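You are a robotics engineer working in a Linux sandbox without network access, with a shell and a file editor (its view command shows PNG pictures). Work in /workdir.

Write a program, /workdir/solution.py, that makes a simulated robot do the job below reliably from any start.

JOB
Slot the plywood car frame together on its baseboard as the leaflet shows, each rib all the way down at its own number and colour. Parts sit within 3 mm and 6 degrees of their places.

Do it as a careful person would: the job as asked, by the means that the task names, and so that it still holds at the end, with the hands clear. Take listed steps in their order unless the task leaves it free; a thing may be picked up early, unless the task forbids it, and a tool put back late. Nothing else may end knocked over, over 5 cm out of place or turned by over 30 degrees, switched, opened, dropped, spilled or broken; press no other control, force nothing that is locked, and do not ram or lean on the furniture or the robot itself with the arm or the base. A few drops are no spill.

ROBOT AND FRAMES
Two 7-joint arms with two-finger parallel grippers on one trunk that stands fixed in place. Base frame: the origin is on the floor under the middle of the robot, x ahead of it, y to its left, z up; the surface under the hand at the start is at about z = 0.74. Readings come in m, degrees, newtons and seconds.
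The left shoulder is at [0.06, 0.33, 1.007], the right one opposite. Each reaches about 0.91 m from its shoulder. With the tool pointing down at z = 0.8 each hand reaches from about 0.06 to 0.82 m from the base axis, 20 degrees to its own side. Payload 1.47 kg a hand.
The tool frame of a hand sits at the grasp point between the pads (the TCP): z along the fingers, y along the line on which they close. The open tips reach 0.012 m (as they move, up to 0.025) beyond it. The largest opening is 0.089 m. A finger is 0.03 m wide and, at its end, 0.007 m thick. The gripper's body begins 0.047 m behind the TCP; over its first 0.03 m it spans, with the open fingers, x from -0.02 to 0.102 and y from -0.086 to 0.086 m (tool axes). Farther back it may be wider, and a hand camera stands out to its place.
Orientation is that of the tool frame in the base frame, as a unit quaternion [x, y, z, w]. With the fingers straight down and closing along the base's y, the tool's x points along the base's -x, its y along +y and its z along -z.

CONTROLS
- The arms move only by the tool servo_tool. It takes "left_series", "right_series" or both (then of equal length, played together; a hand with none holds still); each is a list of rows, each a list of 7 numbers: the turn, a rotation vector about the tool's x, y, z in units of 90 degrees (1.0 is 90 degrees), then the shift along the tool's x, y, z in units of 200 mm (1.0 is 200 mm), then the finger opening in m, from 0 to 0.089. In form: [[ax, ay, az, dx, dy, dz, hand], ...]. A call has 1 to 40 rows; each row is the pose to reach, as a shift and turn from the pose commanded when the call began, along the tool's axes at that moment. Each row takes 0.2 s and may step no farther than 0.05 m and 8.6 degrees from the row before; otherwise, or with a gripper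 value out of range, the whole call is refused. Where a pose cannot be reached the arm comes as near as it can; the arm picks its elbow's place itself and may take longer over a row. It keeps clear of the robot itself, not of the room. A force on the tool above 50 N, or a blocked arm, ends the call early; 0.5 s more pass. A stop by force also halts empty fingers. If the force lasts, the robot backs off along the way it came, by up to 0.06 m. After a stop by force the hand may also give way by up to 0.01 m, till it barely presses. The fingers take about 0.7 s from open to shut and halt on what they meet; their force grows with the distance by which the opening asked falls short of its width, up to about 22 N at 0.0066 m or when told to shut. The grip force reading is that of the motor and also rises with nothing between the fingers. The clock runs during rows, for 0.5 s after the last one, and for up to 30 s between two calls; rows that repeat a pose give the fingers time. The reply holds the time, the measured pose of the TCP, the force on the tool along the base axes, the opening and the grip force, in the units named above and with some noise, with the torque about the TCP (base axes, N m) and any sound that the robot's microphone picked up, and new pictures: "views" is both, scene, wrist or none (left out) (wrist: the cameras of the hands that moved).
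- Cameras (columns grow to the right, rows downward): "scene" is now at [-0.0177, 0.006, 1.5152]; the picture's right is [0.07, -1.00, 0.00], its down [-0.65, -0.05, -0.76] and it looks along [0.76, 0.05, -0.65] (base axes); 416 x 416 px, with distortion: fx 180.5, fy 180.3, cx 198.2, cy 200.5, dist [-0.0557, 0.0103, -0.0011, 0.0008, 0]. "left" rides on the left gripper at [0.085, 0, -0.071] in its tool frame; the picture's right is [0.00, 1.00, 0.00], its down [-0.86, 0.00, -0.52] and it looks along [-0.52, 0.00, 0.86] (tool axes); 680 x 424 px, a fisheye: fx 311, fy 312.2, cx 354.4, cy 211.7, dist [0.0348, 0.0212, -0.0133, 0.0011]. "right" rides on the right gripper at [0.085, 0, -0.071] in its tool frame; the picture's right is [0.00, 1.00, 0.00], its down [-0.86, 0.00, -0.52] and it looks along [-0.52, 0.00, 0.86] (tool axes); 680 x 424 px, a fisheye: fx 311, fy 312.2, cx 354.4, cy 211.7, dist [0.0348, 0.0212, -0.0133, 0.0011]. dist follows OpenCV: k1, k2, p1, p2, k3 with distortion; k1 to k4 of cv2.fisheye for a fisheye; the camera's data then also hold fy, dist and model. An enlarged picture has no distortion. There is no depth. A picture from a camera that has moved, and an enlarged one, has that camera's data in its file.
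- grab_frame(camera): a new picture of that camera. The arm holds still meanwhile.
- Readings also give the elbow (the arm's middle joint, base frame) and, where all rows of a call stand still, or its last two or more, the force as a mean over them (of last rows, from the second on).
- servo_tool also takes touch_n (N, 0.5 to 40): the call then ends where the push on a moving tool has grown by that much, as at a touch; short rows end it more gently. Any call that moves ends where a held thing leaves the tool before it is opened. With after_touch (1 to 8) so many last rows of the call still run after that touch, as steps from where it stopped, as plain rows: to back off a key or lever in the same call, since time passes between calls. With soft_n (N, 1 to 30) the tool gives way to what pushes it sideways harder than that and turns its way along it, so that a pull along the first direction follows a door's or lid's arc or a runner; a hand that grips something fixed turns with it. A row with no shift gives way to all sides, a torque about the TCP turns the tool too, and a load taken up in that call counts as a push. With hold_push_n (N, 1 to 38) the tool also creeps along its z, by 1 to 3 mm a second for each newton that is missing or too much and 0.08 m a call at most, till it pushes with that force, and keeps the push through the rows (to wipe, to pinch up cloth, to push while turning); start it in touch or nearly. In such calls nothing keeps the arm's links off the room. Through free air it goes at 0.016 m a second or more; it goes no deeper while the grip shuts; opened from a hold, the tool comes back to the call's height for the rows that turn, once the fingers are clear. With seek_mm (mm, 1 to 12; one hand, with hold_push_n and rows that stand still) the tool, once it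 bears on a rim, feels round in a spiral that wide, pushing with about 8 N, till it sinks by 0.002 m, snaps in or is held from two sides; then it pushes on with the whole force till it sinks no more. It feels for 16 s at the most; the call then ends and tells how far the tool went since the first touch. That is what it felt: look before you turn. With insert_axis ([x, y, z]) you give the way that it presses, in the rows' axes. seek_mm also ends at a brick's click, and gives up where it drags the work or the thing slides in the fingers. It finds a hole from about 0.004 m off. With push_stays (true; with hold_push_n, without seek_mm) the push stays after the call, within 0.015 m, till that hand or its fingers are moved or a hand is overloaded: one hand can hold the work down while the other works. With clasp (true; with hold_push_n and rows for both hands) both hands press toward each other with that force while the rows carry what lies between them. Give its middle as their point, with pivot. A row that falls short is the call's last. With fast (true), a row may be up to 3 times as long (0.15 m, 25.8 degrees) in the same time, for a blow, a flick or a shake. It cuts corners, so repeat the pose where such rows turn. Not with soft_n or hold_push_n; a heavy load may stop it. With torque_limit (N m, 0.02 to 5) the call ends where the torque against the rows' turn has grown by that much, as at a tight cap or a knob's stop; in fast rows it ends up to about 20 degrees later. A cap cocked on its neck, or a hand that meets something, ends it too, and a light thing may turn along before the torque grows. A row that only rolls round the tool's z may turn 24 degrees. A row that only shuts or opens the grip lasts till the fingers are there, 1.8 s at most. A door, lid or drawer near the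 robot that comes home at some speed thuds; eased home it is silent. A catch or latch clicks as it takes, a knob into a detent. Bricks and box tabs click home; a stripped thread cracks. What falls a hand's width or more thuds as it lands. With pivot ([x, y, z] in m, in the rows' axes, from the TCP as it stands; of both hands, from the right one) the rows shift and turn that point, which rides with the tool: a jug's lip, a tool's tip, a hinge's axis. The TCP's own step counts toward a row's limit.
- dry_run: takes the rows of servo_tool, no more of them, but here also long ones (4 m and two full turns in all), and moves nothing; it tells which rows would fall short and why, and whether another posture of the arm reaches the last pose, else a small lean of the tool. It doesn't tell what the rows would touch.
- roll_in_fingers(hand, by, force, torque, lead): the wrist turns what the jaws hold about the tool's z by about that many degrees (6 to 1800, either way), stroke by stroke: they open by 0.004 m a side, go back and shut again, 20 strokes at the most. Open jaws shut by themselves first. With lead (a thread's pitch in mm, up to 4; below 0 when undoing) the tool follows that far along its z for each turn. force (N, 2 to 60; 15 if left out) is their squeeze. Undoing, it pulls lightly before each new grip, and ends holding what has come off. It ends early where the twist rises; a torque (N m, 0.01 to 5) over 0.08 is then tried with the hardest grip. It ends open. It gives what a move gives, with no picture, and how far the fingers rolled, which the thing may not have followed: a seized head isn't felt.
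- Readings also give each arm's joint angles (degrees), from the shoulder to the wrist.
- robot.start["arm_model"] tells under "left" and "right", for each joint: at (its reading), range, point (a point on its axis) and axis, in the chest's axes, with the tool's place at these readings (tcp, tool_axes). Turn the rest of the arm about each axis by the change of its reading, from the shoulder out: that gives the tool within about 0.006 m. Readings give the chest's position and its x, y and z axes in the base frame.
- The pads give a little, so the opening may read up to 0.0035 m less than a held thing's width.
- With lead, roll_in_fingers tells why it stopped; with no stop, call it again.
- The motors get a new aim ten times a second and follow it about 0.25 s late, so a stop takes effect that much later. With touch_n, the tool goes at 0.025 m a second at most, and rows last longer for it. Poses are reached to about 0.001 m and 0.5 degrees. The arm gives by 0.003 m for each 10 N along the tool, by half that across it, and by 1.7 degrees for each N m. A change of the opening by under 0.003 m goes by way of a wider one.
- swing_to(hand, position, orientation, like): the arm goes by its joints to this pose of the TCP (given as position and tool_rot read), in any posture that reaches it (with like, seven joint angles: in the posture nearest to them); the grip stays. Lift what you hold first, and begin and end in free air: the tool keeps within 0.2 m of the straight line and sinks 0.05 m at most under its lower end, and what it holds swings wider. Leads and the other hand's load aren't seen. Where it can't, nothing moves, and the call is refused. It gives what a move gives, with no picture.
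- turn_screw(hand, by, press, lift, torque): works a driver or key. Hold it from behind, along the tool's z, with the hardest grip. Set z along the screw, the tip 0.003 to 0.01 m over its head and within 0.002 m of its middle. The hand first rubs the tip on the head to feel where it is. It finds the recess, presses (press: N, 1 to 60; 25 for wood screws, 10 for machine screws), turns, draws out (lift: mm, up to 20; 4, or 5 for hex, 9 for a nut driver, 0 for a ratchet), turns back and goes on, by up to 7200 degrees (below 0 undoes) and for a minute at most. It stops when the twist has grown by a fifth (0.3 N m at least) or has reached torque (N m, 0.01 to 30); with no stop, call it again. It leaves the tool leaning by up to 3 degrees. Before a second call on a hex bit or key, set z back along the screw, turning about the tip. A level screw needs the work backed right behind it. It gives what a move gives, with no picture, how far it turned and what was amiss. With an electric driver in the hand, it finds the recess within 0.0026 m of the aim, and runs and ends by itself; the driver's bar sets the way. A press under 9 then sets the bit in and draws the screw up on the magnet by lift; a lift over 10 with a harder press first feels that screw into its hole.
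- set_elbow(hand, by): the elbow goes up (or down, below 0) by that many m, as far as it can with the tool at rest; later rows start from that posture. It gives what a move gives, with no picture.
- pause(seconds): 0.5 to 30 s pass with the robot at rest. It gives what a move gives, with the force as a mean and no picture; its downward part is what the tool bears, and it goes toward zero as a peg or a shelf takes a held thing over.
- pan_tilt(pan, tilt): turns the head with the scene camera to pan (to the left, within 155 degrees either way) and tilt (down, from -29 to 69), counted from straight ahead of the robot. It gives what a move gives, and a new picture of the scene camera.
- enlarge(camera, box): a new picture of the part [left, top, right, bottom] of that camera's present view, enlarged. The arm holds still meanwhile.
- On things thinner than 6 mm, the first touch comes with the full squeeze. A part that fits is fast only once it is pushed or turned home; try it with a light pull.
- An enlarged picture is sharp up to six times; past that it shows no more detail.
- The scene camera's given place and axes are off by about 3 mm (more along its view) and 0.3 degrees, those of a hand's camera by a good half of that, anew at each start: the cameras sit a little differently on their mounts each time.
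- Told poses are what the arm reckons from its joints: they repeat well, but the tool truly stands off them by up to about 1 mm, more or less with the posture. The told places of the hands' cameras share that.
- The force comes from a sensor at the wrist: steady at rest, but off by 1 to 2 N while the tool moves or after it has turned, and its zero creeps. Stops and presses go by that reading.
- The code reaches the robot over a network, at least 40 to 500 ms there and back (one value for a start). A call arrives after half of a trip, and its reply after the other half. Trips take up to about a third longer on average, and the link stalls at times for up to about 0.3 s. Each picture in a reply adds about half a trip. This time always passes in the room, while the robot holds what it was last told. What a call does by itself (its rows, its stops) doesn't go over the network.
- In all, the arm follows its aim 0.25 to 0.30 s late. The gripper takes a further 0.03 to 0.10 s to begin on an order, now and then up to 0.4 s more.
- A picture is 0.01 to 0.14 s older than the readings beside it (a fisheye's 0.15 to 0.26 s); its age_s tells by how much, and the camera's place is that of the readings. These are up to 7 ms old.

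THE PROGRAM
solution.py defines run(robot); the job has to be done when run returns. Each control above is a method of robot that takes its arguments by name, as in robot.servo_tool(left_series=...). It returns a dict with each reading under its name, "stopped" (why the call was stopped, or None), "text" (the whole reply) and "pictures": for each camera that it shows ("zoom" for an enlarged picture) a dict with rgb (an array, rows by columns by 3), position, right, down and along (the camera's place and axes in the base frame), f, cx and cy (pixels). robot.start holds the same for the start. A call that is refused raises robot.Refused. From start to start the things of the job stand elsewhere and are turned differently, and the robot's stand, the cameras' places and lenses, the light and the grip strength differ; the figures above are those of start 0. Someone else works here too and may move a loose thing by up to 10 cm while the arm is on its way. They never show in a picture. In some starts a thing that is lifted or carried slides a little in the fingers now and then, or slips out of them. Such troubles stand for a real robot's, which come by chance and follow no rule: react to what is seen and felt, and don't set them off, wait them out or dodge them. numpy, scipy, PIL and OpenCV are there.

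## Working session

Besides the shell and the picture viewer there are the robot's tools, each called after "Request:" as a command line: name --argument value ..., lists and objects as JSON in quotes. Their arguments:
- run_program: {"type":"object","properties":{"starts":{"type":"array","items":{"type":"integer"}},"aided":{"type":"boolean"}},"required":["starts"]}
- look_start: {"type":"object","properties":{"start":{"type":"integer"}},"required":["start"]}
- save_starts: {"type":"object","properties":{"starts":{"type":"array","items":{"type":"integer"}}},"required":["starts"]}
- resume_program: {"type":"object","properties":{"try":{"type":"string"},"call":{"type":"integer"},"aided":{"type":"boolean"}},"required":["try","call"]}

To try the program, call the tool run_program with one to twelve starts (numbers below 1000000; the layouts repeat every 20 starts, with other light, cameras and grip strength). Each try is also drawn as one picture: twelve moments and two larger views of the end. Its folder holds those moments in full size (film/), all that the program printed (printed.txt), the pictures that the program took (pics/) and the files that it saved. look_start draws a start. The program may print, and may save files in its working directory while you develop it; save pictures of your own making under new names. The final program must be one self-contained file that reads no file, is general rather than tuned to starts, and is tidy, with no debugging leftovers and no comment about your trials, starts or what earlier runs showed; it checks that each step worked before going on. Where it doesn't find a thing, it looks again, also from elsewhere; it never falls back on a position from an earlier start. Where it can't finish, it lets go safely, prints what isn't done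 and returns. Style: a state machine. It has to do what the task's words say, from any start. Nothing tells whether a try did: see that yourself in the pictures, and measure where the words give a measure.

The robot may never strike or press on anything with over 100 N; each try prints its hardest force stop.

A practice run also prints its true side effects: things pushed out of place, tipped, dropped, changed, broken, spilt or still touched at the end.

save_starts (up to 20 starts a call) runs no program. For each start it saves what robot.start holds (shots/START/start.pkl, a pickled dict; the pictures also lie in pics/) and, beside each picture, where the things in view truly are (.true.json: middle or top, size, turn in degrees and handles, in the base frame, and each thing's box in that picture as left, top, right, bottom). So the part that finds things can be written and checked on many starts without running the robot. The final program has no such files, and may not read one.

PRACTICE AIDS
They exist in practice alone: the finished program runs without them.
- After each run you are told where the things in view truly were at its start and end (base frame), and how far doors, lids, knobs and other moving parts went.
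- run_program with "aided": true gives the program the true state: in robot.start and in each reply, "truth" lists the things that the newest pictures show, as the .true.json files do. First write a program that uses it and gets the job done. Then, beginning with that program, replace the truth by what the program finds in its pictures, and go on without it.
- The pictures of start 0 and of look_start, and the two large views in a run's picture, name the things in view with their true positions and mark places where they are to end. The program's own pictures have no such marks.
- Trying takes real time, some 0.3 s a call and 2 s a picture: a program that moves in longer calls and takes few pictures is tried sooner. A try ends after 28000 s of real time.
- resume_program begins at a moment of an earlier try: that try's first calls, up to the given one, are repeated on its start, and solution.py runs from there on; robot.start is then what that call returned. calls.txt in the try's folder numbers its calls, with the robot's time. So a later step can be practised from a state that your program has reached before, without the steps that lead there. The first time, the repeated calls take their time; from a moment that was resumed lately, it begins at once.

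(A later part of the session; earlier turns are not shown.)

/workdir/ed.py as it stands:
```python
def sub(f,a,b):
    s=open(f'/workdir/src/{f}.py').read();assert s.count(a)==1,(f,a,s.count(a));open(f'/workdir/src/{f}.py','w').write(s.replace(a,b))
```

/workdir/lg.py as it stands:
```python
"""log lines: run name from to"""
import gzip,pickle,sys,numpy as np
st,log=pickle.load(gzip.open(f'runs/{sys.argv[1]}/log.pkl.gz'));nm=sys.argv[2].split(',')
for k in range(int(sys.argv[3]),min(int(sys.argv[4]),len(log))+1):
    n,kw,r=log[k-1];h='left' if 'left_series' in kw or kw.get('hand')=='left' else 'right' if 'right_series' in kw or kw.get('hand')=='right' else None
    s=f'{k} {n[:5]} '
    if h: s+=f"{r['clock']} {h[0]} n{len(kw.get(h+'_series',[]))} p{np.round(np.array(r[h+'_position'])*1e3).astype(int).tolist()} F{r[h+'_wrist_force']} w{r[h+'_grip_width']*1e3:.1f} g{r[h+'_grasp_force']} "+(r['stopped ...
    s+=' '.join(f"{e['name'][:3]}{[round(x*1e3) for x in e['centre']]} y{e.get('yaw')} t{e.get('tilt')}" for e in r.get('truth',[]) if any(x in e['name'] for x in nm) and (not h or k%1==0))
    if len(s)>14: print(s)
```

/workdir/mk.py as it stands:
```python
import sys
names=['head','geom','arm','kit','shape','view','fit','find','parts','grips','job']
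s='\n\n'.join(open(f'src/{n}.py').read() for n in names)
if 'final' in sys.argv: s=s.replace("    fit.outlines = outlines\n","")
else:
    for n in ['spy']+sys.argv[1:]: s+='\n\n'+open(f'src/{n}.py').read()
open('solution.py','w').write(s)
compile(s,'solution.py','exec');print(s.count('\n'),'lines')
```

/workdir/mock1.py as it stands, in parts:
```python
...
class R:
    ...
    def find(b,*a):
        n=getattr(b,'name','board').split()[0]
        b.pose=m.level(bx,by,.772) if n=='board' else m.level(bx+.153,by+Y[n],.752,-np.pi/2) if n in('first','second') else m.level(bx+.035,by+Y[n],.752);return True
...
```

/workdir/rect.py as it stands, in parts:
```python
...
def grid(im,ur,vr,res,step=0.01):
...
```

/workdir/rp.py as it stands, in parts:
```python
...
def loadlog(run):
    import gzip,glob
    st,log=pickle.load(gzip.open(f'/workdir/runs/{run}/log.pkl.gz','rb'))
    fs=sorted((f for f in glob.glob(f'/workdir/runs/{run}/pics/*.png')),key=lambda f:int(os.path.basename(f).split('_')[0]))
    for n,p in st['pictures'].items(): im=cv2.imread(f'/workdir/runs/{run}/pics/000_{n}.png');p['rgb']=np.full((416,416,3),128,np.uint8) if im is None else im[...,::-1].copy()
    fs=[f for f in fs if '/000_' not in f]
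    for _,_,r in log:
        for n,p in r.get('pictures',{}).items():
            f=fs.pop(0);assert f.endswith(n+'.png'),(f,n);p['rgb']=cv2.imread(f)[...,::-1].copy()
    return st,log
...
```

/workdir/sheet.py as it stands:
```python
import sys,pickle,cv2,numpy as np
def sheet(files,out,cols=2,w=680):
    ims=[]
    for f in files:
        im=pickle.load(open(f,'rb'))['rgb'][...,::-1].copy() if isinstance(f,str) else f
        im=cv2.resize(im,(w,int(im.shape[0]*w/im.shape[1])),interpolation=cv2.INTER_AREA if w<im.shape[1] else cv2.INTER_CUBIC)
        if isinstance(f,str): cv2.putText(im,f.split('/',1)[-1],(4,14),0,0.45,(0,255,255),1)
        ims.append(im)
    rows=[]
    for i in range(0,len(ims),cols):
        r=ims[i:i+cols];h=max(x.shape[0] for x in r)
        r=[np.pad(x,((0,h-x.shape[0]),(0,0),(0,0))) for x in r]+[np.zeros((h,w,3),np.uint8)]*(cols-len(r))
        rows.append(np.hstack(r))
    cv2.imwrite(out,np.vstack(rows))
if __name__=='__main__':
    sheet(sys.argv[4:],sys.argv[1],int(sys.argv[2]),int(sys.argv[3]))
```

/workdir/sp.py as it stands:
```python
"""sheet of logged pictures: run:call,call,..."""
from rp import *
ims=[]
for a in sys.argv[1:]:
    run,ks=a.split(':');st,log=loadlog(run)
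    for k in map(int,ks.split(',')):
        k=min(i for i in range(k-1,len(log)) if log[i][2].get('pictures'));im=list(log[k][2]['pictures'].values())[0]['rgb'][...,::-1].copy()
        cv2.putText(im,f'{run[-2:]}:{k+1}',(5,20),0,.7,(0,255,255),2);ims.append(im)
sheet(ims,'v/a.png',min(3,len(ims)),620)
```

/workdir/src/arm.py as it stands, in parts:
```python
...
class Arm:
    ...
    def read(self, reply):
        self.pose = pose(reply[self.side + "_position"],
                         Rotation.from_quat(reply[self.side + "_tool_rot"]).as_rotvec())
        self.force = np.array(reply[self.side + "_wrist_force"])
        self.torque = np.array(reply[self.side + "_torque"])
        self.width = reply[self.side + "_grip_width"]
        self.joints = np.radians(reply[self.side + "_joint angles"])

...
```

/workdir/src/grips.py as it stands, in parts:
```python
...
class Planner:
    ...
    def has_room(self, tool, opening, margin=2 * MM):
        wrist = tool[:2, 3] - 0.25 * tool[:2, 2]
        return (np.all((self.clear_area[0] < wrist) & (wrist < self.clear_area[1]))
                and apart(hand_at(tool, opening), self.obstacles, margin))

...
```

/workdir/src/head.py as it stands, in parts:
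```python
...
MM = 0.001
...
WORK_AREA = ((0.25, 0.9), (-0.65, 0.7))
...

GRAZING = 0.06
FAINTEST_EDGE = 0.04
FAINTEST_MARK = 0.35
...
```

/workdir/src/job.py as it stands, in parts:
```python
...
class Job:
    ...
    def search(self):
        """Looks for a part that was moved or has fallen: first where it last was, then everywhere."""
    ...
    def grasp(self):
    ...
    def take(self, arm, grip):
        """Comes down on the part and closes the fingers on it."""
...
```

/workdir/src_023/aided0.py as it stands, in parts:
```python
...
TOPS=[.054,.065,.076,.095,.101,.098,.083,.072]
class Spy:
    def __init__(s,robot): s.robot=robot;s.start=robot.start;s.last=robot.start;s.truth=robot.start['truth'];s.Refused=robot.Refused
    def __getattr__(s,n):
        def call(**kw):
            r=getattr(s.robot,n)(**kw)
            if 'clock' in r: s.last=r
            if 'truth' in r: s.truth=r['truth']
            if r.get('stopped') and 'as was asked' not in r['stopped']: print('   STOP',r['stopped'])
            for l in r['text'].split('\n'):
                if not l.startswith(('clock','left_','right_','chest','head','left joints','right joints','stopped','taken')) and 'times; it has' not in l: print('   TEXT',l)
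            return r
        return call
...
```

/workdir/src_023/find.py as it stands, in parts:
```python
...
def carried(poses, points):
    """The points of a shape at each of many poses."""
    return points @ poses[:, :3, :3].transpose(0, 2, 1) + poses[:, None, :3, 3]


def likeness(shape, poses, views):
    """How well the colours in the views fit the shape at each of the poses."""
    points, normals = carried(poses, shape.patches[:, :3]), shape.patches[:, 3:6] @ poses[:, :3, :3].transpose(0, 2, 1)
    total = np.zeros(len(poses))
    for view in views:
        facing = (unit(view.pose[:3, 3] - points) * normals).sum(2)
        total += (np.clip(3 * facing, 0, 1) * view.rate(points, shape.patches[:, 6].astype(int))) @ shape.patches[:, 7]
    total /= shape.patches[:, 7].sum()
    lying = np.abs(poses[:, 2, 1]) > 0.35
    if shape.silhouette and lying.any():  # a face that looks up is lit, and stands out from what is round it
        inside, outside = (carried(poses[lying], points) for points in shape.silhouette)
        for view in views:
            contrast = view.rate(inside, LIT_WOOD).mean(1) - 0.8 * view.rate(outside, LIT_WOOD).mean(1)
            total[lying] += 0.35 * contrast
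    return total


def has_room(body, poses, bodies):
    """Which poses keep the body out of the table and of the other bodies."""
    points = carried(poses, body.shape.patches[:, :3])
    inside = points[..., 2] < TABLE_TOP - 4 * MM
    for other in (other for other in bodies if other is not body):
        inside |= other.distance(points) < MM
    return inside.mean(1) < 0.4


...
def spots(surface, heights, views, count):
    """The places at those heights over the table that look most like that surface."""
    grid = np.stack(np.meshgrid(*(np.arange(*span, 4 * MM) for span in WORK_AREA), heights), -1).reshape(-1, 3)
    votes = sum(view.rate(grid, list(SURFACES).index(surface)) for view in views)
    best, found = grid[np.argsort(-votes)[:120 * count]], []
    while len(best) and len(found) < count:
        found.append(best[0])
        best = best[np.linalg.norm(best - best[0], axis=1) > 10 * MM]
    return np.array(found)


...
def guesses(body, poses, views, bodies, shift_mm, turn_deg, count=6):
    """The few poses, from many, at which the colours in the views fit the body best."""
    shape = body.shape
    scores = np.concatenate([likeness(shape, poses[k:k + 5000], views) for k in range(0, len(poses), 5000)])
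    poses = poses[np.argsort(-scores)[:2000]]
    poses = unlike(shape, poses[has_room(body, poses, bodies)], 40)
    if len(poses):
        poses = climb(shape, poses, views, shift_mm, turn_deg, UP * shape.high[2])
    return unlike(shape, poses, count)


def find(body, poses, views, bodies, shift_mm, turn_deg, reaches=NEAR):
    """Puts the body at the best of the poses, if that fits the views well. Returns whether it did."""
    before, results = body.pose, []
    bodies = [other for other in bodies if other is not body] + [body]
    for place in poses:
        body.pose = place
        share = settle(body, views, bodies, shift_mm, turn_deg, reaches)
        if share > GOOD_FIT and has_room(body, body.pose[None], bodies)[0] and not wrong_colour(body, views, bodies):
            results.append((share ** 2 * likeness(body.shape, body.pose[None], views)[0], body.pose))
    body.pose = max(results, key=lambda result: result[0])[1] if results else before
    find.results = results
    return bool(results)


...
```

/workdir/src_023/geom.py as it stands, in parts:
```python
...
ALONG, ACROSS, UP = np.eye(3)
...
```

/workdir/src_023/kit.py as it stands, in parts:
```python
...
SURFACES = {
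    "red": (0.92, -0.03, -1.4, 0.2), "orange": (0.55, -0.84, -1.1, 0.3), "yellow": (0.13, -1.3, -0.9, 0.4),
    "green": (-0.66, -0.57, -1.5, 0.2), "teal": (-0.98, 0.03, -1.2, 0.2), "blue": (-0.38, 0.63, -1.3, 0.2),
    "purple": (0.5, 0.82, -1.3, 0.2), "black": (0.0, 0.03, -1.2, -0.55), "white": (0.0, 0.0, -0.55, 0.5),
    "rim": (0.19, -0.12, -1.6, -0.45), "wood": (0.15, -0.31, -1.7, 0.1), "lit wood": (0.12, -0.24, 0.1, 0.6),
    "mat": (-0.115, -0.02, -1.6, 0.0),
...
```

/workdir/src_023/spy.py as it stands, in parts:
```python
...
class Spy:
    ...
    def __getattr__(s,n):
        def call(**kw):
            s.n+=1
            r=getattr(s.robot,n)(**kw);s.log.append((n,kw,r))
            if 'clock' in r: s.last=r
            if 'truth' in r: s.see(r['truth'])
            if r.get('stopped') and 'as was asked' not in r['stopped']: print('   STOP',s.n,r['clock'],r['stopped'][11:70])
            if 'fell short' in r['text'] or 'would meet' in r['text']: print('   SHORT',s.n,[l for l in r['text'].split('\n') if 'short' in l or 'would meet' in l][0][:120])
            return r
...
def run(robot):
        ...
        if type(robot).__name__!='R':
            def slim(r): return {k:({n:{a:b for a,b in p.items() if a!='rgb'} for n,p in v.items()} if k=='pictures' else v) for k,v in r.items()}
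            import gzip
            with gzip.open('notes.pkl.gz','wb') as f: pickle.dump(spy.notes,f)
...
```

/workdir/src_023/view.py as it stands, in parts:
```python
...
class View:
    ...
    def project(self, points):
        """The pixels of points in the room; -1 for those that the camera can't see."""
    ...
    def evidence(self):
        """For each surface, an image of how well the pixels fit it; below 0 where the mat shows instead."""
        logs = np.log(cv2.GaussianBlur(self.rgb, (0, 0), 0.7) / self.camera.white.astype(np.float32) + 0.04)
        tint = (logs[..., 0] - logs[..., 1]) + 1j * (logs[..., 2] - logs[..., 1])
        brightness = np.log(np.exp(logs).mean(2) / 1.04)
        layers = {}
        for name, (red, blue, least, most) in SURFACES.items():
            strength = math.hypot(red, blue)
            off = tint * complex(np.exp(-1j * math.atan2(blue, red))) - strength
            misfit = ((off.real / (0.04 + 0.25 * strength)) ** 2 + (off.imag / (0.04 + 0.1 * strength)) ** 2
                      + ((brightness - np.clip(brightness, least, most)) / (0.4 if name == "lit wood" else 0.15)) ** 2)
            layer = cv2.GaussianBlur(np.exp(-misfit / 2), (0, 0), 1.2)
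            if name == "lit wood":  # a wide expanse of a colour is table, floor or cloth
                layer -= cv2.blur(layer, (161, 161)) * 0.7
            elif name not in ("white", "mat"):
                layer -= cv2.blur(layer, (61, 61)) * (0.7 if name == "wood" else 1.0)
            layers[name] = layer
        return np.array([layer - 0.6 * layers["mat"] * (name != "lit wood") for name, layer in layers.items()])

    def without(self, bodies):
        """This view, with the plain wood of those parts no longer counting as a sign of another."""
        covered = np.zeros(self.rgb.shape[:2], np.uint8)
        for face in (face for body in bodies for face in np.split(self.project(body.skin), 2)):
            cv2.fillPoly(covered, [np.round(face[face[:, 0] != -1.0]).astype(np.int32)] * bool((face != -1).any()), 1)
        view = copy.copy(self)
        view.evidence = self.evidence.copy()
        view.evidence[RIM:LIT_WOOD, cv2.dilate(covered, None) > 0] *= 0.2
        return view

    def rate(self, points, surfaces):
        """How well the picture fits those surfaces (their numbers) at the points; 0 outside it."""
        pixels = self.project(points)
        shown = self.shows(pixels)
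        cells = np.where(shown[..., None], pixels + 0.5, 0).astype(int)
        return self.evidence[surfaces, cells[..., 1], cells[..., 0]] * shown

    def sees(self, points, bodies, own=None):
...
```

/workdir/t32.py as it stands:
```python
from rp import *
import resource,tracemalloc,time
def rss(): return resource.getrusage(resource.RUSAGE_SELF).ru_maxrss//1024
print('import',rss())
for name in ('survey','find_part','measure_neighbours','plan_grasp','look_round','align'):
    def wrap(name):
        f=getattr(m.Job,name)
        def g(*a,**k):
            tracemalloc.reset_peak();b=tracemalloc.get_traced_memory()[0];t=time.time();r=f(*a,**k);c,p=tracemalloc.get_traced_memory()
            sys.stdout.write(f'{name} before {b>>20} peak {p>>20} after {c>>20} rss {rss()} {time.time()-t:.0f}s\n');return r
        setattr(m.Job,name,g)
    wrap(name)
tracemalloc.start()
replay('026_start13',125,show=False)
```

```bash
cd /workdir && python - <<'E'
from ed import sub
sub('find','''    """How well the colours in the views fit the shape at each of the poses."""
''','''    """How well the colours in the views fit the shape at each of the poses."""
    if len(poses) > BATCH:
        return np.concatenate([likeness(shape, poses[k:k + BATCH], views) for k in range(0, len(poses), BATCH)])
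''')
sub('find','''    scores = np.concatenate([likeness(shape, poses[k:k + 5000], views) for k in range(0, len(poses), 5000)])
    poses = poses[np.argsort(-scores)[:2000]]
''','''    poses = poses[np.argsort(-likeness(shape, poses, views))[:2000]]
''')
sub('find','''    grid = np.stack(np.meshgrid(*(np.arange(*span, 4 * MM) for span in WORK_AREA), heights), -1).reshape(-1, 3)
    votes = sum(view.rate(grid, list(SURFACES).index(surface)) for view in views)
    best, found = grid[np.argsort(-votes)[:120 * count]], []
''','''    floor = np.stack(np.meshgrid(*(np.arange(*span, 4 * MM) for span in WORK_AREA), 0.0), -1).reshape(-1, 3)
    votes = np.array([sum(view.rate(floor + UP * height, list(SURFACES).index(surface)) for view in views)
                      for height in heights])
    levels, cells = np.unravel_index(np.argsort(-votes, axis=None)[:120 * count], votes.shape)
    best, found = floor[cells] + np.outer(np.take(heights, levels), UP), []
''')
sub('find','''    find.results = results
''','')
sub('find','''    points = carried(poses, body.shape.patches[:, :3])
    inside =''','''    if len(poses) > BATCH:
        return np.concatenate([has_room(body, poses[k:k + BATCH], bodies) for k in range(0, len(poses), BATCH)])
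    points = carried(poses, body.shape.patches[:, :3])
    inside =''')
sub('head','GRAZING = 0.06\n','BATCH = 300  # poses that are weighed at a time\nGRAZING = 0.06\n')
sub('view','''        return np.array([layer - 0.6 * layers["mat"] * (name != "lit wood") for name, layer in layers.items()])
''','''        return np.array([layer - 0.6 * layers["mat"] * (name != "lit wood") for name, layer in layers.items()],
                        np.float16)
''')
sub('view','''        return self.evidence[surfaces, cells[..., 1], cells[..., 0]] * shown
''','''        return self.evidence[surfaces, cells[..., 1], cells[..., 0]].astype(np.float32) * shown
''')
sub('view','''        for face in (face for body in bodies for face in np.split(self.project(body.skin), 2)):
            cv2.fillPoly(covered, [np.round(face[face[:, 0] != -1.0]).astype(np.int32)] * bool((face != -1).any()), 1)
''','''        for face in (face for body in bodies for face in np.split(self.project(body.skin), 2)):
            corners = np.round(face[face[:, 0] != -1.0]).astype(np.int32)
            if len(corners):
                cv2.fillPoly(covered, [corners], 1)
''')
sub('spy',"r=getattr(s.robot,n)(**kw);s.log.append((n,kw,r))","r=getattr(s.robot,n)(**kw);s.log.append((n,kw,slim(r)))")
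sub('spy',"            def slim(r): return {k:({n:{a:b for a,b in p.items() if a!='rgb'} for n,p in v.items()} if k=='pictures' else v) for k,v in r.items()}\n","")
sub('spy',"class Spy:","def slim(r): return {k:({n:{a:b for a,b in p.items() if a!='rgb'} for n,p in v.items()} if k=='pictures' else v) for k,v in r.items()}\nclass Spy:")
sub('spy',"            s.n+=1\n","            s.n+=1\n            if s.n>1100: raise SystemExit('too long')\n")
sub('spy',"            r=getattr(s.robot,n)(**kw);","            try: r=getattr(s.robot,n)(**kw)\n            except s.Refused as e: s.n-=1;print('   REFUSED',n,{a:np.round(b,2).tolist() for a,b in kw.items() if a in('position','like')});raise\n            ")
E
python mk.py drop; timeout 500 python t32.py | head -12; for s in 13 17 18 28; do grep -v "^The\|>lift.*sc=0 lean=[0-9] \|lift>carry\|carry>align\|release>verify\|align>insert\|insert>release\|verify>locate\|recover>search\|^   [a-z]" runs/026_start$s/dev.txt | cut -c1-130 | wc -l; done
```

```text
1904 lines
import 78
survey before 148 peak 284 after 159 rss 406 30s
plan_grasp before 159 peak 168 after 167 rss 406 0s
plan_grasp before 189 peak 189 after 189 rss 406 0s
look_round before 189 peak 208 after 205 rss 406 0s
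find_part before 205 peak 324 after 241 rss 444 28s
measure_neighbours before 241 peak 244 after 213 rss 444 3s
plan_grasp before 213 peak 213 after 213 rss 444 0s
plan_grasp before 234 peak 234 after 234 rss 444 0s
align before 234 peak 285 after 188 rss 444 1s
plan_grasp before 188 peak 188 after 188 rss 444 2s
plan_grasp before 192 peak 192 after 192 rss 444 2s
66
112
103
51
```

```bash
cd /workdir && python - <<'E'
from ed import sub
sub('view','''        return np.array([layer - 0.6 * layers["mat"] * (name != "lit wood") for name, layer in layers.items()],
                        np.float16)
''','''        return np.array([np.round(LEVELS * (layer - 0.6 * layers["mat"] * (name != "lit wood"))).astype(np.int8)
                         for name, layer in layers.items()])
''')
sub('view','.astype(np.float32) * shown\n',' * shown / LEVELS\n')
sub('view','> 0] *= 0.2','> 0] //= 5')
sub('head','GRAZING = 0.06\n','LEVELS = 75.0  # steps in which a full match of colour is stored\nGRAZING = 0.06\n')
E
python mk.py drop; timeout 500 python t32.py | head -6
cat > sm.py <<'E'
"""short summary of dev.txt: only the parts that needed more than a plain re-grasp. run starts..."""
import sys,re
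for s in sys.argv[2:]:
    L=open(f'runs/{sys.argv[1]}_start{s}/dev.txt').read().split('\n');blocks=[];b=[]
    for l in L:
        if l.startswith('   ') and not l.startswith(('   ST','   SH','   RE')) or 'survey>' in l: continue
        b.append(l)
        if l.startswith('SKIP') or re.search(r'verify>(locate|finish)',l) and 'in its place' in b[-2]: blocks.append(b);b=[]
    blocks.append(b);plain=0;print('=====',s)
    for b in blocks:
        t='\n'.join(b);g=t.count('grasp>lift')+t.count('grasp>EXC')
        if g<=2 and not re.search('RELAY|shove|SKIP|STOP|sc=[1-9]',t) and t.count('Trouble')<=1 and b is not blocks[-1]: plain+='DROPPED' in t;continue
        k=max([0]+[i+1 for i,l in enumerate(b) if 'DROPPED' in l][:1]);out=[]
        for l in b[k:]:
            if re.search('recover>search|release>verify|carry>align|lift>carry|^The|insert>release|^$|locate>grasp|>EXC',l) and 'grasp>EXC' not in l: continue
            l=re.sub(r' sh\[[^]]*\]','',l);l=re.sub(r' (board|prof)\[.*','',l);l=re.sub(r'^(\d+)-\d+ \d+s',r'\1',l);l=l.replace('Trouble: the','!');out.append(l[:105])
        N=int(__import__('os').environ.get('N',14));print('\n'.join(out[:N])+(f'\n  ...{len(out)-N}: '+out[-1] if len(out)>N else '')+'\n-')
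    print('plain',plain)
E
python sm.py 026 13 28 17 18 14 15 16 21 27
```

```text
1905 lines
import 78
survey before 148 peak 244 after 159 rss 368 32s
plan_grasp before 159 peak 168 after 167 rss 368 0s
plan_grasp before 182 peak 182 after 182 rss 368 0s
look_round before 182 peak 201 after 198 rss 368 0s
find_part before 198 peak 291 after 213 rss 412 26s
===== 13
162 search>locate red l part[1.0 -0.2 -0.3 -0.2 -1.5]
182 grasp>lift red l w=11.5/6 at=59,59 d=8 sc=40 lean=60 z=[0.7 -0.3 -0.6] RELAY
186 carry>hand_over red l w=5.9
190 hand_over>carry red r part[-0.9 -0.4 -0.9 -0.4 0.6] w=5.9
208 align>insert red r part[0.3 1.1 -0.8 -0.0 -0.9]
219 verify>locate red r part[0.0 0.7 -0.0 0.3 0.4]
-
399 search>locate teal r part[0.4 1.0 0.2 0.3 0.1]
419 grasp>lift teal r w=8.4/6 at=-80,54 d=10 sc=40 lean=75 z=[0.7 -0.1 -0.7] RELAY
   STOP 423 786.0 row 5 (right hand): the held thing left the tool; the comma
! right arm was stopped on its way.
426 search>locate teal r part[0.5 0.5 0.8 0.1 -0.1]
448 grasp>EXC teal r w=0.0/6 at=78,59 d=8 sc=40 lean=60 z=[0.7 -0.2 -0.7] RELAY
! fingers did not close on the teal rib.
454 search>locate teal r part[0.2 0.3 0.5 0.5 0.5]
476 grasp>lift teal r w=15.1/6 at=-70,73 d=12 sc=40 lean=60 z=[0.7 -0.1 -0.7] RELAY
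480 carry>hand_over teal r w=5.9
484 hand_over>carry teal l part[-0.5 -0.2 0.3 -0.1 -1.0] w=5.9
500 align>insert teal l part[-0.1 -1.7 2.7 0.2 -0.6]
508 verify>locate teal l part[-0.1 -0.6 -0.8 -0.2 0.3]
-
672 finish>None  l
RESULT fir sec red ora yel gre tea blu pur bla
-
plain 8
===== 28
77 search>locate second r part[-1.3 0.0 -0.7 0.0 0.2]
98 grasp>lift second r w=6.1/6 at=-0,94 d=30 sc=0 lean=0 z=[0.0 -0.0 -1.0]
102 align>insert second r part[-1.7 -1.4 -1.7 0.2 0.2]
113 verify>locate second r part[-0.9 0.3 -1.0 0.0 0.2]
-
182 grasp>lift orange r w=6.1/6 at=0,66 d=16 sc=0 lean=0 z=[0.0 -0.0 -1.0]
   STOP 186 345.6 row 8 (right hand): the held thing left the tool; the comma
! right arm was stopped on its way.
189 search>locate orange r part[-1.2 0.6 0.4 0.1 0.1]
209 grasp>lift orange r w=6.1/6 at=-0,67 d=16 sc=0 lean=0 z=[0.0 0.0 -1.0]
213 align>insert orange r part[-0.4 -0.1 -0.2 -0.0 0.2]
224 verify>locate orange r part[-0.9 -0.1 0.1 0.1 0.2]
-
348 search>locate teal r part[-1.5 -0.1 -0.7 0.1 0.2]
368 grasp>lift teal r w=6.1/6 at=-0,91 d=30 sc=0 lean=0 z=[0.0 0.0 -1.0]
   STOP 372 684.8 row 9 (right hand): the held thing left the tool; the comma
! right arm was stopped on its way.
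374 search>locate teal r part[-0.7 -0.2 -0.8 -0.0 0.1]
394 grasp>lift teal r w=6.1/6 at=43,90 d=26 sc=0 lean=15 z=[-0.3 -0.7 -0.7] RELAY
398 carry>hand_over teal r w=6.1
402 hand_over>carry teal l part[-0.5 -0.2 -0.7 0.4 0.2] w=6.1
418 align>insert teal l part[-1.0 -1.3 2.5 0.2 -1.6]
426 verify>locate teal l part[-1.8 -0.5 -0.2 0.1 0.1]
-
593 finish>None  l
RESULT sec red yel gre tea blu pur bla
-
plain 6
===== 17
106 search>locate red l part[-1.1 0.8 -0.5 -0.2 -0.7]
119 locate>shove red l part[-1.1 0.8 -0.5 -0.2 -0.7]
119 shove>search red l
125 search>locate red l part[-0.8 0.2 -0.6 -0.0 0.1]
147 grasp>lift red l w=6.5/6 at=-55,-9 d=16 sc=15 lean=180 z=[-0.0 0.7 -0.7] RELAY
150 carry>hand_over red l w=6.1
156 hand_over>carry red r part[-1.5 -1.9 -0.8 4.6 -1.4] w=6.1
Trouble: it found no way there; nothing moved.
173 recover>carry red r
Trouble: it found no way there; nothing moved.
179 recover>carry red r
Trouble: it found no way there; nothing moved.
185 recover>carry red r
Trouble: it found no way there; nothing moved.
  ...35: SKIP red rib: too many tries have failed
-
662 finish>None  l
RESULT red Xred:many trie yel gre tea blu pur bla
-
plain 6
===== 18
163 search>locate orange r part[0.7 0.6 0.0 -0.1 0.8]
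176 locate>shove orange r part[0.7 0.6 0.0 -0.1 0.8]
SKIP orange rib: no hand can get at the orange rib
-
243 search>locate green l part[1.0 1.2 -0.0 -0.0 0.0]
263 grasp>lift green l w=14.0/6 at=-78,-1 d=16 sc=30 lean=150 z=[0.4 -0.7 -0.6] RELAY
! left arm cannot reach its next place.
268 recover>carry green l
! left arm cannot reach its next place.
270 recover>carry green l
! left arm cannot reach its next place.
272 recover>carry green l
! left arm cannot reach its next place.
274 recover>put_back green l
   STOP 277 519.6 row 32 (left hand): the held thing left the tool; the comma
275 put_back>search green l
279 search>locate green l part[1.3 1.8 0.6 0.5 0.0]
301 grasp>lift green l w=16.0/6 at=-63,-13 d=16 sc=40 lean=165 z=[-0.3 -0.6 -0.7] RELAY
  ...13: 372 verify>locate green r part[0.8 0.3 -0.2 -0.0 0.2]
-
390 search>locate teal r part[0.4 1.1 -0.2 -0.2 0.0]
412 grasp>lift teal l w=8.8/6 at=48,100 d=16 sc=15 lean=30 z=[-0.4 -0.6 -0.6] RELAY
416 carry>hand_over teal l w=5.9
420 hand_over>carry teal r part[-0.1 1.1 -0.8 -0.0 1.0] w=5.9
436 align>insert teal r part[0.8 0.8 4.4 0.2 -0.3]
444 verify>locate teal r part[-0.3 1.0 -0.5 0.2 0.0]
-
462 search>locate blue l part[1.0 2.0 -0.5 -0.0 0.0]
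482 grasp>lift blue l w=5.9/6 at=62,62 d=30 sc=0 lean=15 z=[-0.3 0.5 -0.8] RELAY
485 carry>hand_over blue l w=5.9
! blue rib is not in the fingers as expected.
499 recover>carry blue l
500 carry>hand_over blue l w=5.9
! blue rib is not in the fingers as expected.
511 recover>carry blue l
512 carry>hand_over blue l w=5.9
! blue rib is not in the fingers as expected.
523 recover>carry blue l
524 carry>hand_over blue l w=5.9
! blue rib is not in the fingers as expected.
535 recover>put_back blue l
  ...7: 598 verify>locate blue r part[-0.5 0.6 -1.0 -0.0 0.1]
-
615 search>locate purple r part[0.2 0.9 -0.1 0.5 0.2]
635 grasp>locate purple r w=88.7/75 at=-61,38 d=5 sc=0 lean=90 z=[0.0 0.2 -1.0] RELAY
635 locate>shove purple r part[0.2 0.7 -0.6 0.5 0.3]
SKIP purple rib: no hand can get at the purple rib
-
649 search>locate black l part[2.1 2.2 0.7 -0.0 -0.2]
669 grasp>lift black l w=10.8/6 at=-33,-20 d=10 sc=40 lean=165 z=[-0.2 0.8 -0.6] RELAY
673 carry>hand_over black l w=5.9
677 hand_over>carry black r part[0.6 -0.2 0.2 1.1 -0.7] w=5.9
693 align>insert black r part[-0.6 1.5 1.1 0.3 0.2]
704 verify>finish black r part[-0.2 0.1 -1.0 0.2 0.1]
-
708 finish>None  r
RESULT red ora Xora:get at t yel gre tea blu pur Xpur:get at t bla
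-
plain 2
===== 14
108 search>locate red l part[-0.0 0.5 -0.5 -0.3 0.1]
121 locate>shove red l part[-0.0 0.5 -0.5 -0.3 0.1]
121 shove>search red l
126 search>locate red l part[0.1 0.8 -0.1 -0.3 -0.0]
149 grasp>locate red l w=22.0/6 at=56,57 d=8 sc=40 lean=15 z=[0.2 -0.5 -0.8] RELAY
149 locate>shove red l part[0.0 0.8 -0.5 -0.4 0.7]
149 shove>search red l
-
plain 0
===== 15
77 search>locate second r part[-1.0 0.5 -0.6 0.0 -0.1]
98 grasp>lift second r w=8.9/6 at=0,109 d=16 sc=15 lean=0 z=[0.1 0.0 -1.0]
102 align>insert second r part[-0.8 -1.6 0.2 0.2 0.2]
113 verify>locate second r part[-0.5 -0.5 -1.0 0.0 0.1]
-
134 search>locate red l part[-1.0 -0.2 -0.5 -0.3 -4.6]
147 locate>shove red l part[-1.0 -0.2 -0.5 -0.3 -4.6]
147 shove>search red l
152 search>locate red l part[-1.2 0.2 -0.2 0.2 -0.5]
167 locate>shove red l part[-1.2 0.2 -0.2 0.2 -0.5]
167 shove>search red l
172 search>locate red l part[-1.0 -0.3 0.4 0.1 -0.2]
194 grasp>lift red l w=46.4/47 at=33,24 d=6 sc=0 lean=90 z=[-0.0 0.0 -1.0] RELAY
197 carry>hand_over red l w=46.4
201 hand_over>carry red r part[-0.1 1.0 -0.5 -0.1 0.0] w=5.9
! right arm cannot reach its next place.
213 recover>carry red r
! right arm cannot reach its next place.
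214 recover>carry red r
  ...36: SKIP red rib: too many tries have failed
-
247 search>locate orange r part[-1.2 2.3 -0.0 -0.2 3.8]
260 locate>shove orange r part[-1.2 2.3 -0.0 -0.2 3.8]
SKIP orange rib: no hand can get at the orange rib
-
274 search>locate yellow r part[-0.7 0.4 0.1 -0.0 0.0]
294 grasp>EXC yellow r w=25.9/6 at=-56,70 d=12 sc=40 lean=30 z=[-0.4 -0.2 -0.9] RELAY
! hand met something on its way to the yellow rib.
299 search>locate yellow r part[-0.7 0.3 0.5 -0.0 -0.2]
319 grasp>lift yellow r w=10.8/6 at=-60,78 d=8 sc=40 lean=15 z=[-0.2 -0.3 -0.9] RELAY
323 carry>hand_over yellow r w=5.9
327 hand_over>carry yellow l part[2.1 -1.0 5.1 2.6 -0.0] w=6.5
343 align>insert yellow l part[1.4 -0.2 -3.5 0.1 -7.9]
! yellow rib did not go into its slots.
353 recover>carry yellow l
355 align>insert yellow l part[0.4 -0.2 -5.8 0.0 -7.0]
366 verify>locate yellow l part[-1.7 0.3 0.1 0.1 0.3]
-

-
plain 1
===== 16
108 search>locate red l part[-0.1 -0.9 -0.4 -0.6 1.8]
128 grasp>lift red l w=6.0/6 at=50,36 d=30 sc=0 lean=15 z=[-0.3 0.0 -1.0] RELAY
132 carry>hand_over red l w=6.0
136 hand_over>carry red r part[0.2 -0.8 0.6 0.1 -0.1] w=6.0
152 align>insert red r part[-1.2 -0.9 4.1 -0.0 -1.0]
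163 verify>locate red r part[-0.4 -0.4 0.1 0.0 0.2]
-

-
plain 0
===== 21
107 search>locate red l part[-0.2 0.5 -0.4 0.0 -1.1]
129 grasp>locate red r w=21.9/6 at=-69,-3 d=8 sc=40 lean=135 z=[0.5 0.5 -0.6] RELAY
129 locate>shove red r part[-0.4 0.7 -1.3 0.1 -0.6]
129 shove>search red l
-
plain 0
===== 27
316 search>locate teal r part[0.7 0.0 0.4 -0.2 -0.4]
329 locate>shove teal r part[0.7 0.0 0.4 -0.2 -0.4]
329 shove>search teal r
-
plain 4
```

```bash
cd /workdir && N=30 python sm.py 026 12 | head -42; N=16 python sm.py 026 24 | head -120
```

```text
===== 12
78 search>locate second r part[-0.8 0.1 -0.9 0.2 -0.5]
100 grasp>locate second l w=18.0/6 at=-173,-15 d=10 sc=30 lean=120 z=[-0.0 0.0 -1.0] RELAY
110 grasp>lift second l w=10.4/6 at=-174,-16 d=10 sc=30 lean=120 z=[0.3 -0.8 -0.6] RELAY
   STOP 114 233.7 row 24 (left hand): the held thing left the tool; the comma
! left arm was stopped on its way.
   STOP 115 234.4 row 1 (left hand): the held thing left the tool; the comman
116 search>locate second r part[-1.4 -0.5 -0.6 0.2 0.5]
140 grasp>locate second r w=24.0/6 at=-45,-17 d=8 sc=40 lean=180 z=[0.0 0.0 -1.0] RELAY
150 grasp>lift second r w=68.4/69 at=86,33 d=11 sc=0 lean=90 z=[-0.1 0.0 -1.0] RELAY
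154 carry>hand_over second r w=68.0
! second side profile is not in the fingers as expected.
168 recover>carry second r
169 carry>hand_over second r w=68.0
! second side profile is not in the fingers as expected.
180 recover>carry second r
181 carry>hand_over second r w=68.0
! second side profile is not in the fingers as expected.
192 recover>carry second r
193 carry>hand_over second r w=68.0
! second side profile is not in the fingers as expected.
204 recover>put_back second r
   STOP 209 402.1 row 9 (right hand): the held thing left the tool; the comma
! right arm was stopped on its way.
211 search>locate second r part[-0.4 0.4 -0.7 -0.2 0.1]
235 grasp>lift second l w=6.0/6 at=-0,94 d=30 sc=0 lean=5 z=[0.1 -0.1 -1.0]
239 align>follow_board second l part[0.2 0.1 0.2 -0.2 0.1]
242 follow_board>carry second l
! second side profile did not come to rest over its slots.
267 recover>carry second l
! second side profile did not come to rest over its slots.
  ...9: SKIP second side profile: no hand can get at the second side profile
-
387 search>locate red l part[-0.3 1.2 -0.2 -0.5 0.5]
400 locate>shove red l part[-0.3 1.2 -0.2 -0.5 0.5]
SKIP red rib: no hand can get at the red rib
-
415 search>locate orange r part[-0.4 -0.1 0.4 0.3 0.2]
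435 grasp>lift orange r w=6.0/6 at=-0,65 d=16 sc=0 lean=0 z=[-0.0 0.0 -1.0]
439 align>insert orange r part[0.1 1.4 0.3 -0.1 0.1]
450 verify>locate orange r part[-0.7 0.1 -1.0 0.1 0.3]
460 grasp>lift orange r w=6.0/6 at=-0,52 d=30 sc=0 lean=0 z=[-0.0 -0.0 -1.0]
===== 24
189 search>locate orange r part[0.1 0.3 -0.5 0.6 -0.0]
202 locate>shove orange r part[0.1 0.3 -0.5 0.6 -0.0]
202 shove>search orange r
208 search>locate orange r part[0.8 0.4 -0.4 0.0 -0.3]
230 grasp>lift orange r w=6.1/6 at=-52,48 d=28 sc=0 lean=15 z=[0.3 -0.4 -0.9] RELAY
! right arm cannot reach its next place.
238 recover>carry orange r
239 carry>hand_over orange r w=6.1
   STOP 251 485.0 ft hand): the held thing left the tool; the commanded pose 
! right arm was stopped: stopped (left hand): the held thing left the tool; the commanded pose is now the
253 search>locate orange l part[-0.9 0.6 -0.8 0.1 0.0]
267 locate>shove orange l part[-0.9 0.6 -0.8 0.1 0.0]
SKIP orange rib: no hand can get at the orange rib
-
284 search>locate yellow r part[0.2 1.2 -0.4 -0.4 -0.3]
297 locate>shove yellow r part[0.2 1.2 -0.4 -0.4 -0.3]
297 shove>search yellow r
301 search>locate yellow r part[0.4 1.1 -0.2 -0.5 -0.5]
321 grasp>lift yellow r w=17.6/6 at=39,81 d=14 sc=50 lean=16 z=[0.2 0.1 -1.0] RELAY
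! right arm cannot reach its next place.
328 recover>carry yellow r
! right arm cannot reach its next place.
332 recover>carry yellow r
! right arm cannot reach its next place.
336 recover>carry yellow r
! right arm cannot reach its next place.
340 recover>put_back yellow r
341 put_back>search yellow r
345 search>locate yellow r part[1.0 0.6 -0.6 0.0 2.0]
367 grasp>EXC yellow r w=0.0/6 at=64,75 d=7 sc=50 lean=45 z=[0.4 0.3 -0.8] RELAY
  ...15: SKIP yellow rib: no hand can get at the yellow rib
-
497 search>locate green l part[-0.2 0.9 0.1 -0.2 -0.3]
517 grasp>lift green l w=8.8/6 at=78,60 d=10 sc=30 lean=45 z=[0.6 0.3 -0.7] RELAY
520 carry>hand_over green l w=6.1
524 hand_over>carry green r part[0.5 5.0 2.9 -0.4 -9.8] w=6.1
540 align>insert green r part[1.3 -1.3 -3.9 -0.2 -10.8]
! green rib did not go into its slots.
550 recover>carry green r
552 align>insert green r part[-10.7 -1.4 1.5 -0.1 -2.9]
! green rib did not go into its slots.
562 recover>carry green r
564 align>insert green r part[-5.0 -0.6 6.6 -0.1 -2.0]
! green rib did not go into its slots.
574 recover>carry green r
576 align>insert green r part[-1.2 -0.6 3.2 0.5 -4.0]
! green rib did not go into its slots.
586 recover>put_back green r
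  ...2: SKIP green rib: the green rib was not found
-
648 search>locate teal r part[0.2 0.1 -0.1 0.3 -1.6]
668 grasp>lift teal r w=8.4/6 at=-71,72 d=8 sc=40 lean=60 z=[0.7 0.4 -0.6] RELAY
   STOP 675 1423.0 ght hand): the held thing left the tool; the commanded pose
! right arm was stopped: stopped (right hand): the held thing left the tool; the commanded pose is now th
SKIP teal rib: the teal rib was not found
-
734 search>locate blue l part[-0.3 0.6 0.6 -0.1 -0.7]
754 grasp>lift blue l w=12.8/6 at=74,57 d=16 sc=30 lean=45 z=[0.6 -0.3 -0.7] RELAY
758 carry>hand_over blue l w=6.1
762 hand_over>carry blue r part[0.6 3.5 1.0 -0.0 -3.9] w=6.1
778 align>insert blue r part[2.2 2.6 5.6 -0.3 -4.8]
! blue rib did not go into its slots.
784 recover>carry blue r
786 align>insert blue r part[5.6 1.8 3.1 -0.4 0.2]
! blue rib did not go into its slots.
792 recover>carry blue r
794 align>insert blue r part[-0.2 1.4 -5.5 -0.4 1.1]
! blue rib did not go into its slots.
800 recover>carry blue r
802 align>insert blue r part[-4.8 -1.9 -1.5 0.8 -0.8]
! blue rib did not go into its slots.
812 recover>put_back blue r
  ...54: SKIP blue rib: too many tries have failed
-
1115 search>locate purple r part[0.5 0.9 -0.1 0.5 0.7]
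1137 grasp>lift purple r w=12.8/6 at=56,75 d=16 sc=30 lean=30 z=[0.5 -0.7 -0.6] RELAY
   STOP 1140 2236.3 row 5 (right hand): the held thing left the tool; the comma
! right arm was stopped on its way.
1143 search>locate purple r part[1.0 1.2 0.4 -0.3 0.7]
1165 grasp>lift purple r w=14.1/6 at=-69,61 d=16 sc=30 lean=60 z=[0.7 -0.3 -0.6] RELAY
   STOP 1169 2301.8 row 4 (right hand): the held thing left the tool; the comma
! right arm was stopped on its way.
1172 search>locate purple r part[0.8 0.6 0.2 0.2 0.6]
   STOP 1197 2363.8 row 1 (right hand): the held thing left the tool; the comma
1194 grasp>EXC purple r w=0.0/6 at=-70,61 d=14 sc=30 lean=60 z=[0.8 -0.2 -0.6] RELAY
! fingers did not close on the purple rib.
1200 search>locate purple r part[0.1 0.9 -0.4 0.2 -0.2]
1222 grasp>EXC purple r w=0.0/6 at=-80,54 d=12 sc=30 lean=45 z=[0.7 -0.4 -0.6] RELAY
! fingers did not close on the purple rib.
1228 search>locate purple r part[0.1 0.6 0.5 -0.4 0.7]
  ...15: 1322 recover>put_back purple l
-
plain 2
```

```bash
cd /workdir && sed -i "s/im=cv2.imread(f'\/workdir\/runs\/{run}\/pics\/000_{n}.png');p/f0=f'\/workdir\/runs\/{run}\/pics\/000_{n}.png';im=cv2.imread(f0) if os.path.exists(f0) else None;p/" rp.py && python lg.py 026_start18 blue 482 495 | cut -c1-150; python sp.py 026_start18:487,491,493 026_start24:526,529,531,541,543,553 
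```

```text
482 grab_ blu[527, 287, 793] y0.0 t29
483 servo 934.2 l n23 p[590, 280, 808] F[-0.2, 0.2, 0.3] w14.8 g0.0 blu[527, 287, 793] y0.0 t29
484 servo 935.4 l n1 p[590, 280, 808] F[-0.3, 0.2, 0.1] w5.9 g27.3 blu[526, 288, 793] y0.0 t29
485 servo 938.7 l n13 p[590, 274, 938] F[-0.1, 0.2, -0.7] w5.9 g28.0 blu[526, 281, 923] y0.0 t29
486 servo 940.4 l n5 p[590, 274, 1052] F[-0.5, 0.2, 0.1] w5.9 g27.1 blu[527, 281, 1037] y0.0 t29
487 swing 942.0 l n0 p[420, 106, 1052] F[-0.3, 0.0, -0.5] w5.9 g27.6 blu[356, 113, 1037] y0.0 t29
488 swing 944.5 l n0 p[420, 106, 1051] F[0.3, -0.3, -0.5] w5.9 g27.4 blu[421, 41, 1048] y85.0 t28
489 servo 945.8 l n3 p[430, 139, 1030] F[0.3, -0.4, 0.0] w5.9 g27.3 blu[431, 74, 1026] y85.0 t28
490 servo 947.1 r n3 p[500, -244, 1052] F[0.7, 0.0, -0.6] w30.1 g0.1 blu[431, 74, 1026] y85.0 t28
491 swing 949.1 r n0 p[367, 73, 1165] F[0.6, 0.2, -0.1] w30.1 g0.1 blu[431, 74, 1026] y85.0 t28
492 pause blu[431, 74, 1026] y85.0 t28
493 grab_ blu[431, 74, 1026] y85.0 t28
494 pause blu[431, 74, 1026] y85.0 t28
495 grab_ blu[431, 74, 1026] y85.0 t28
```

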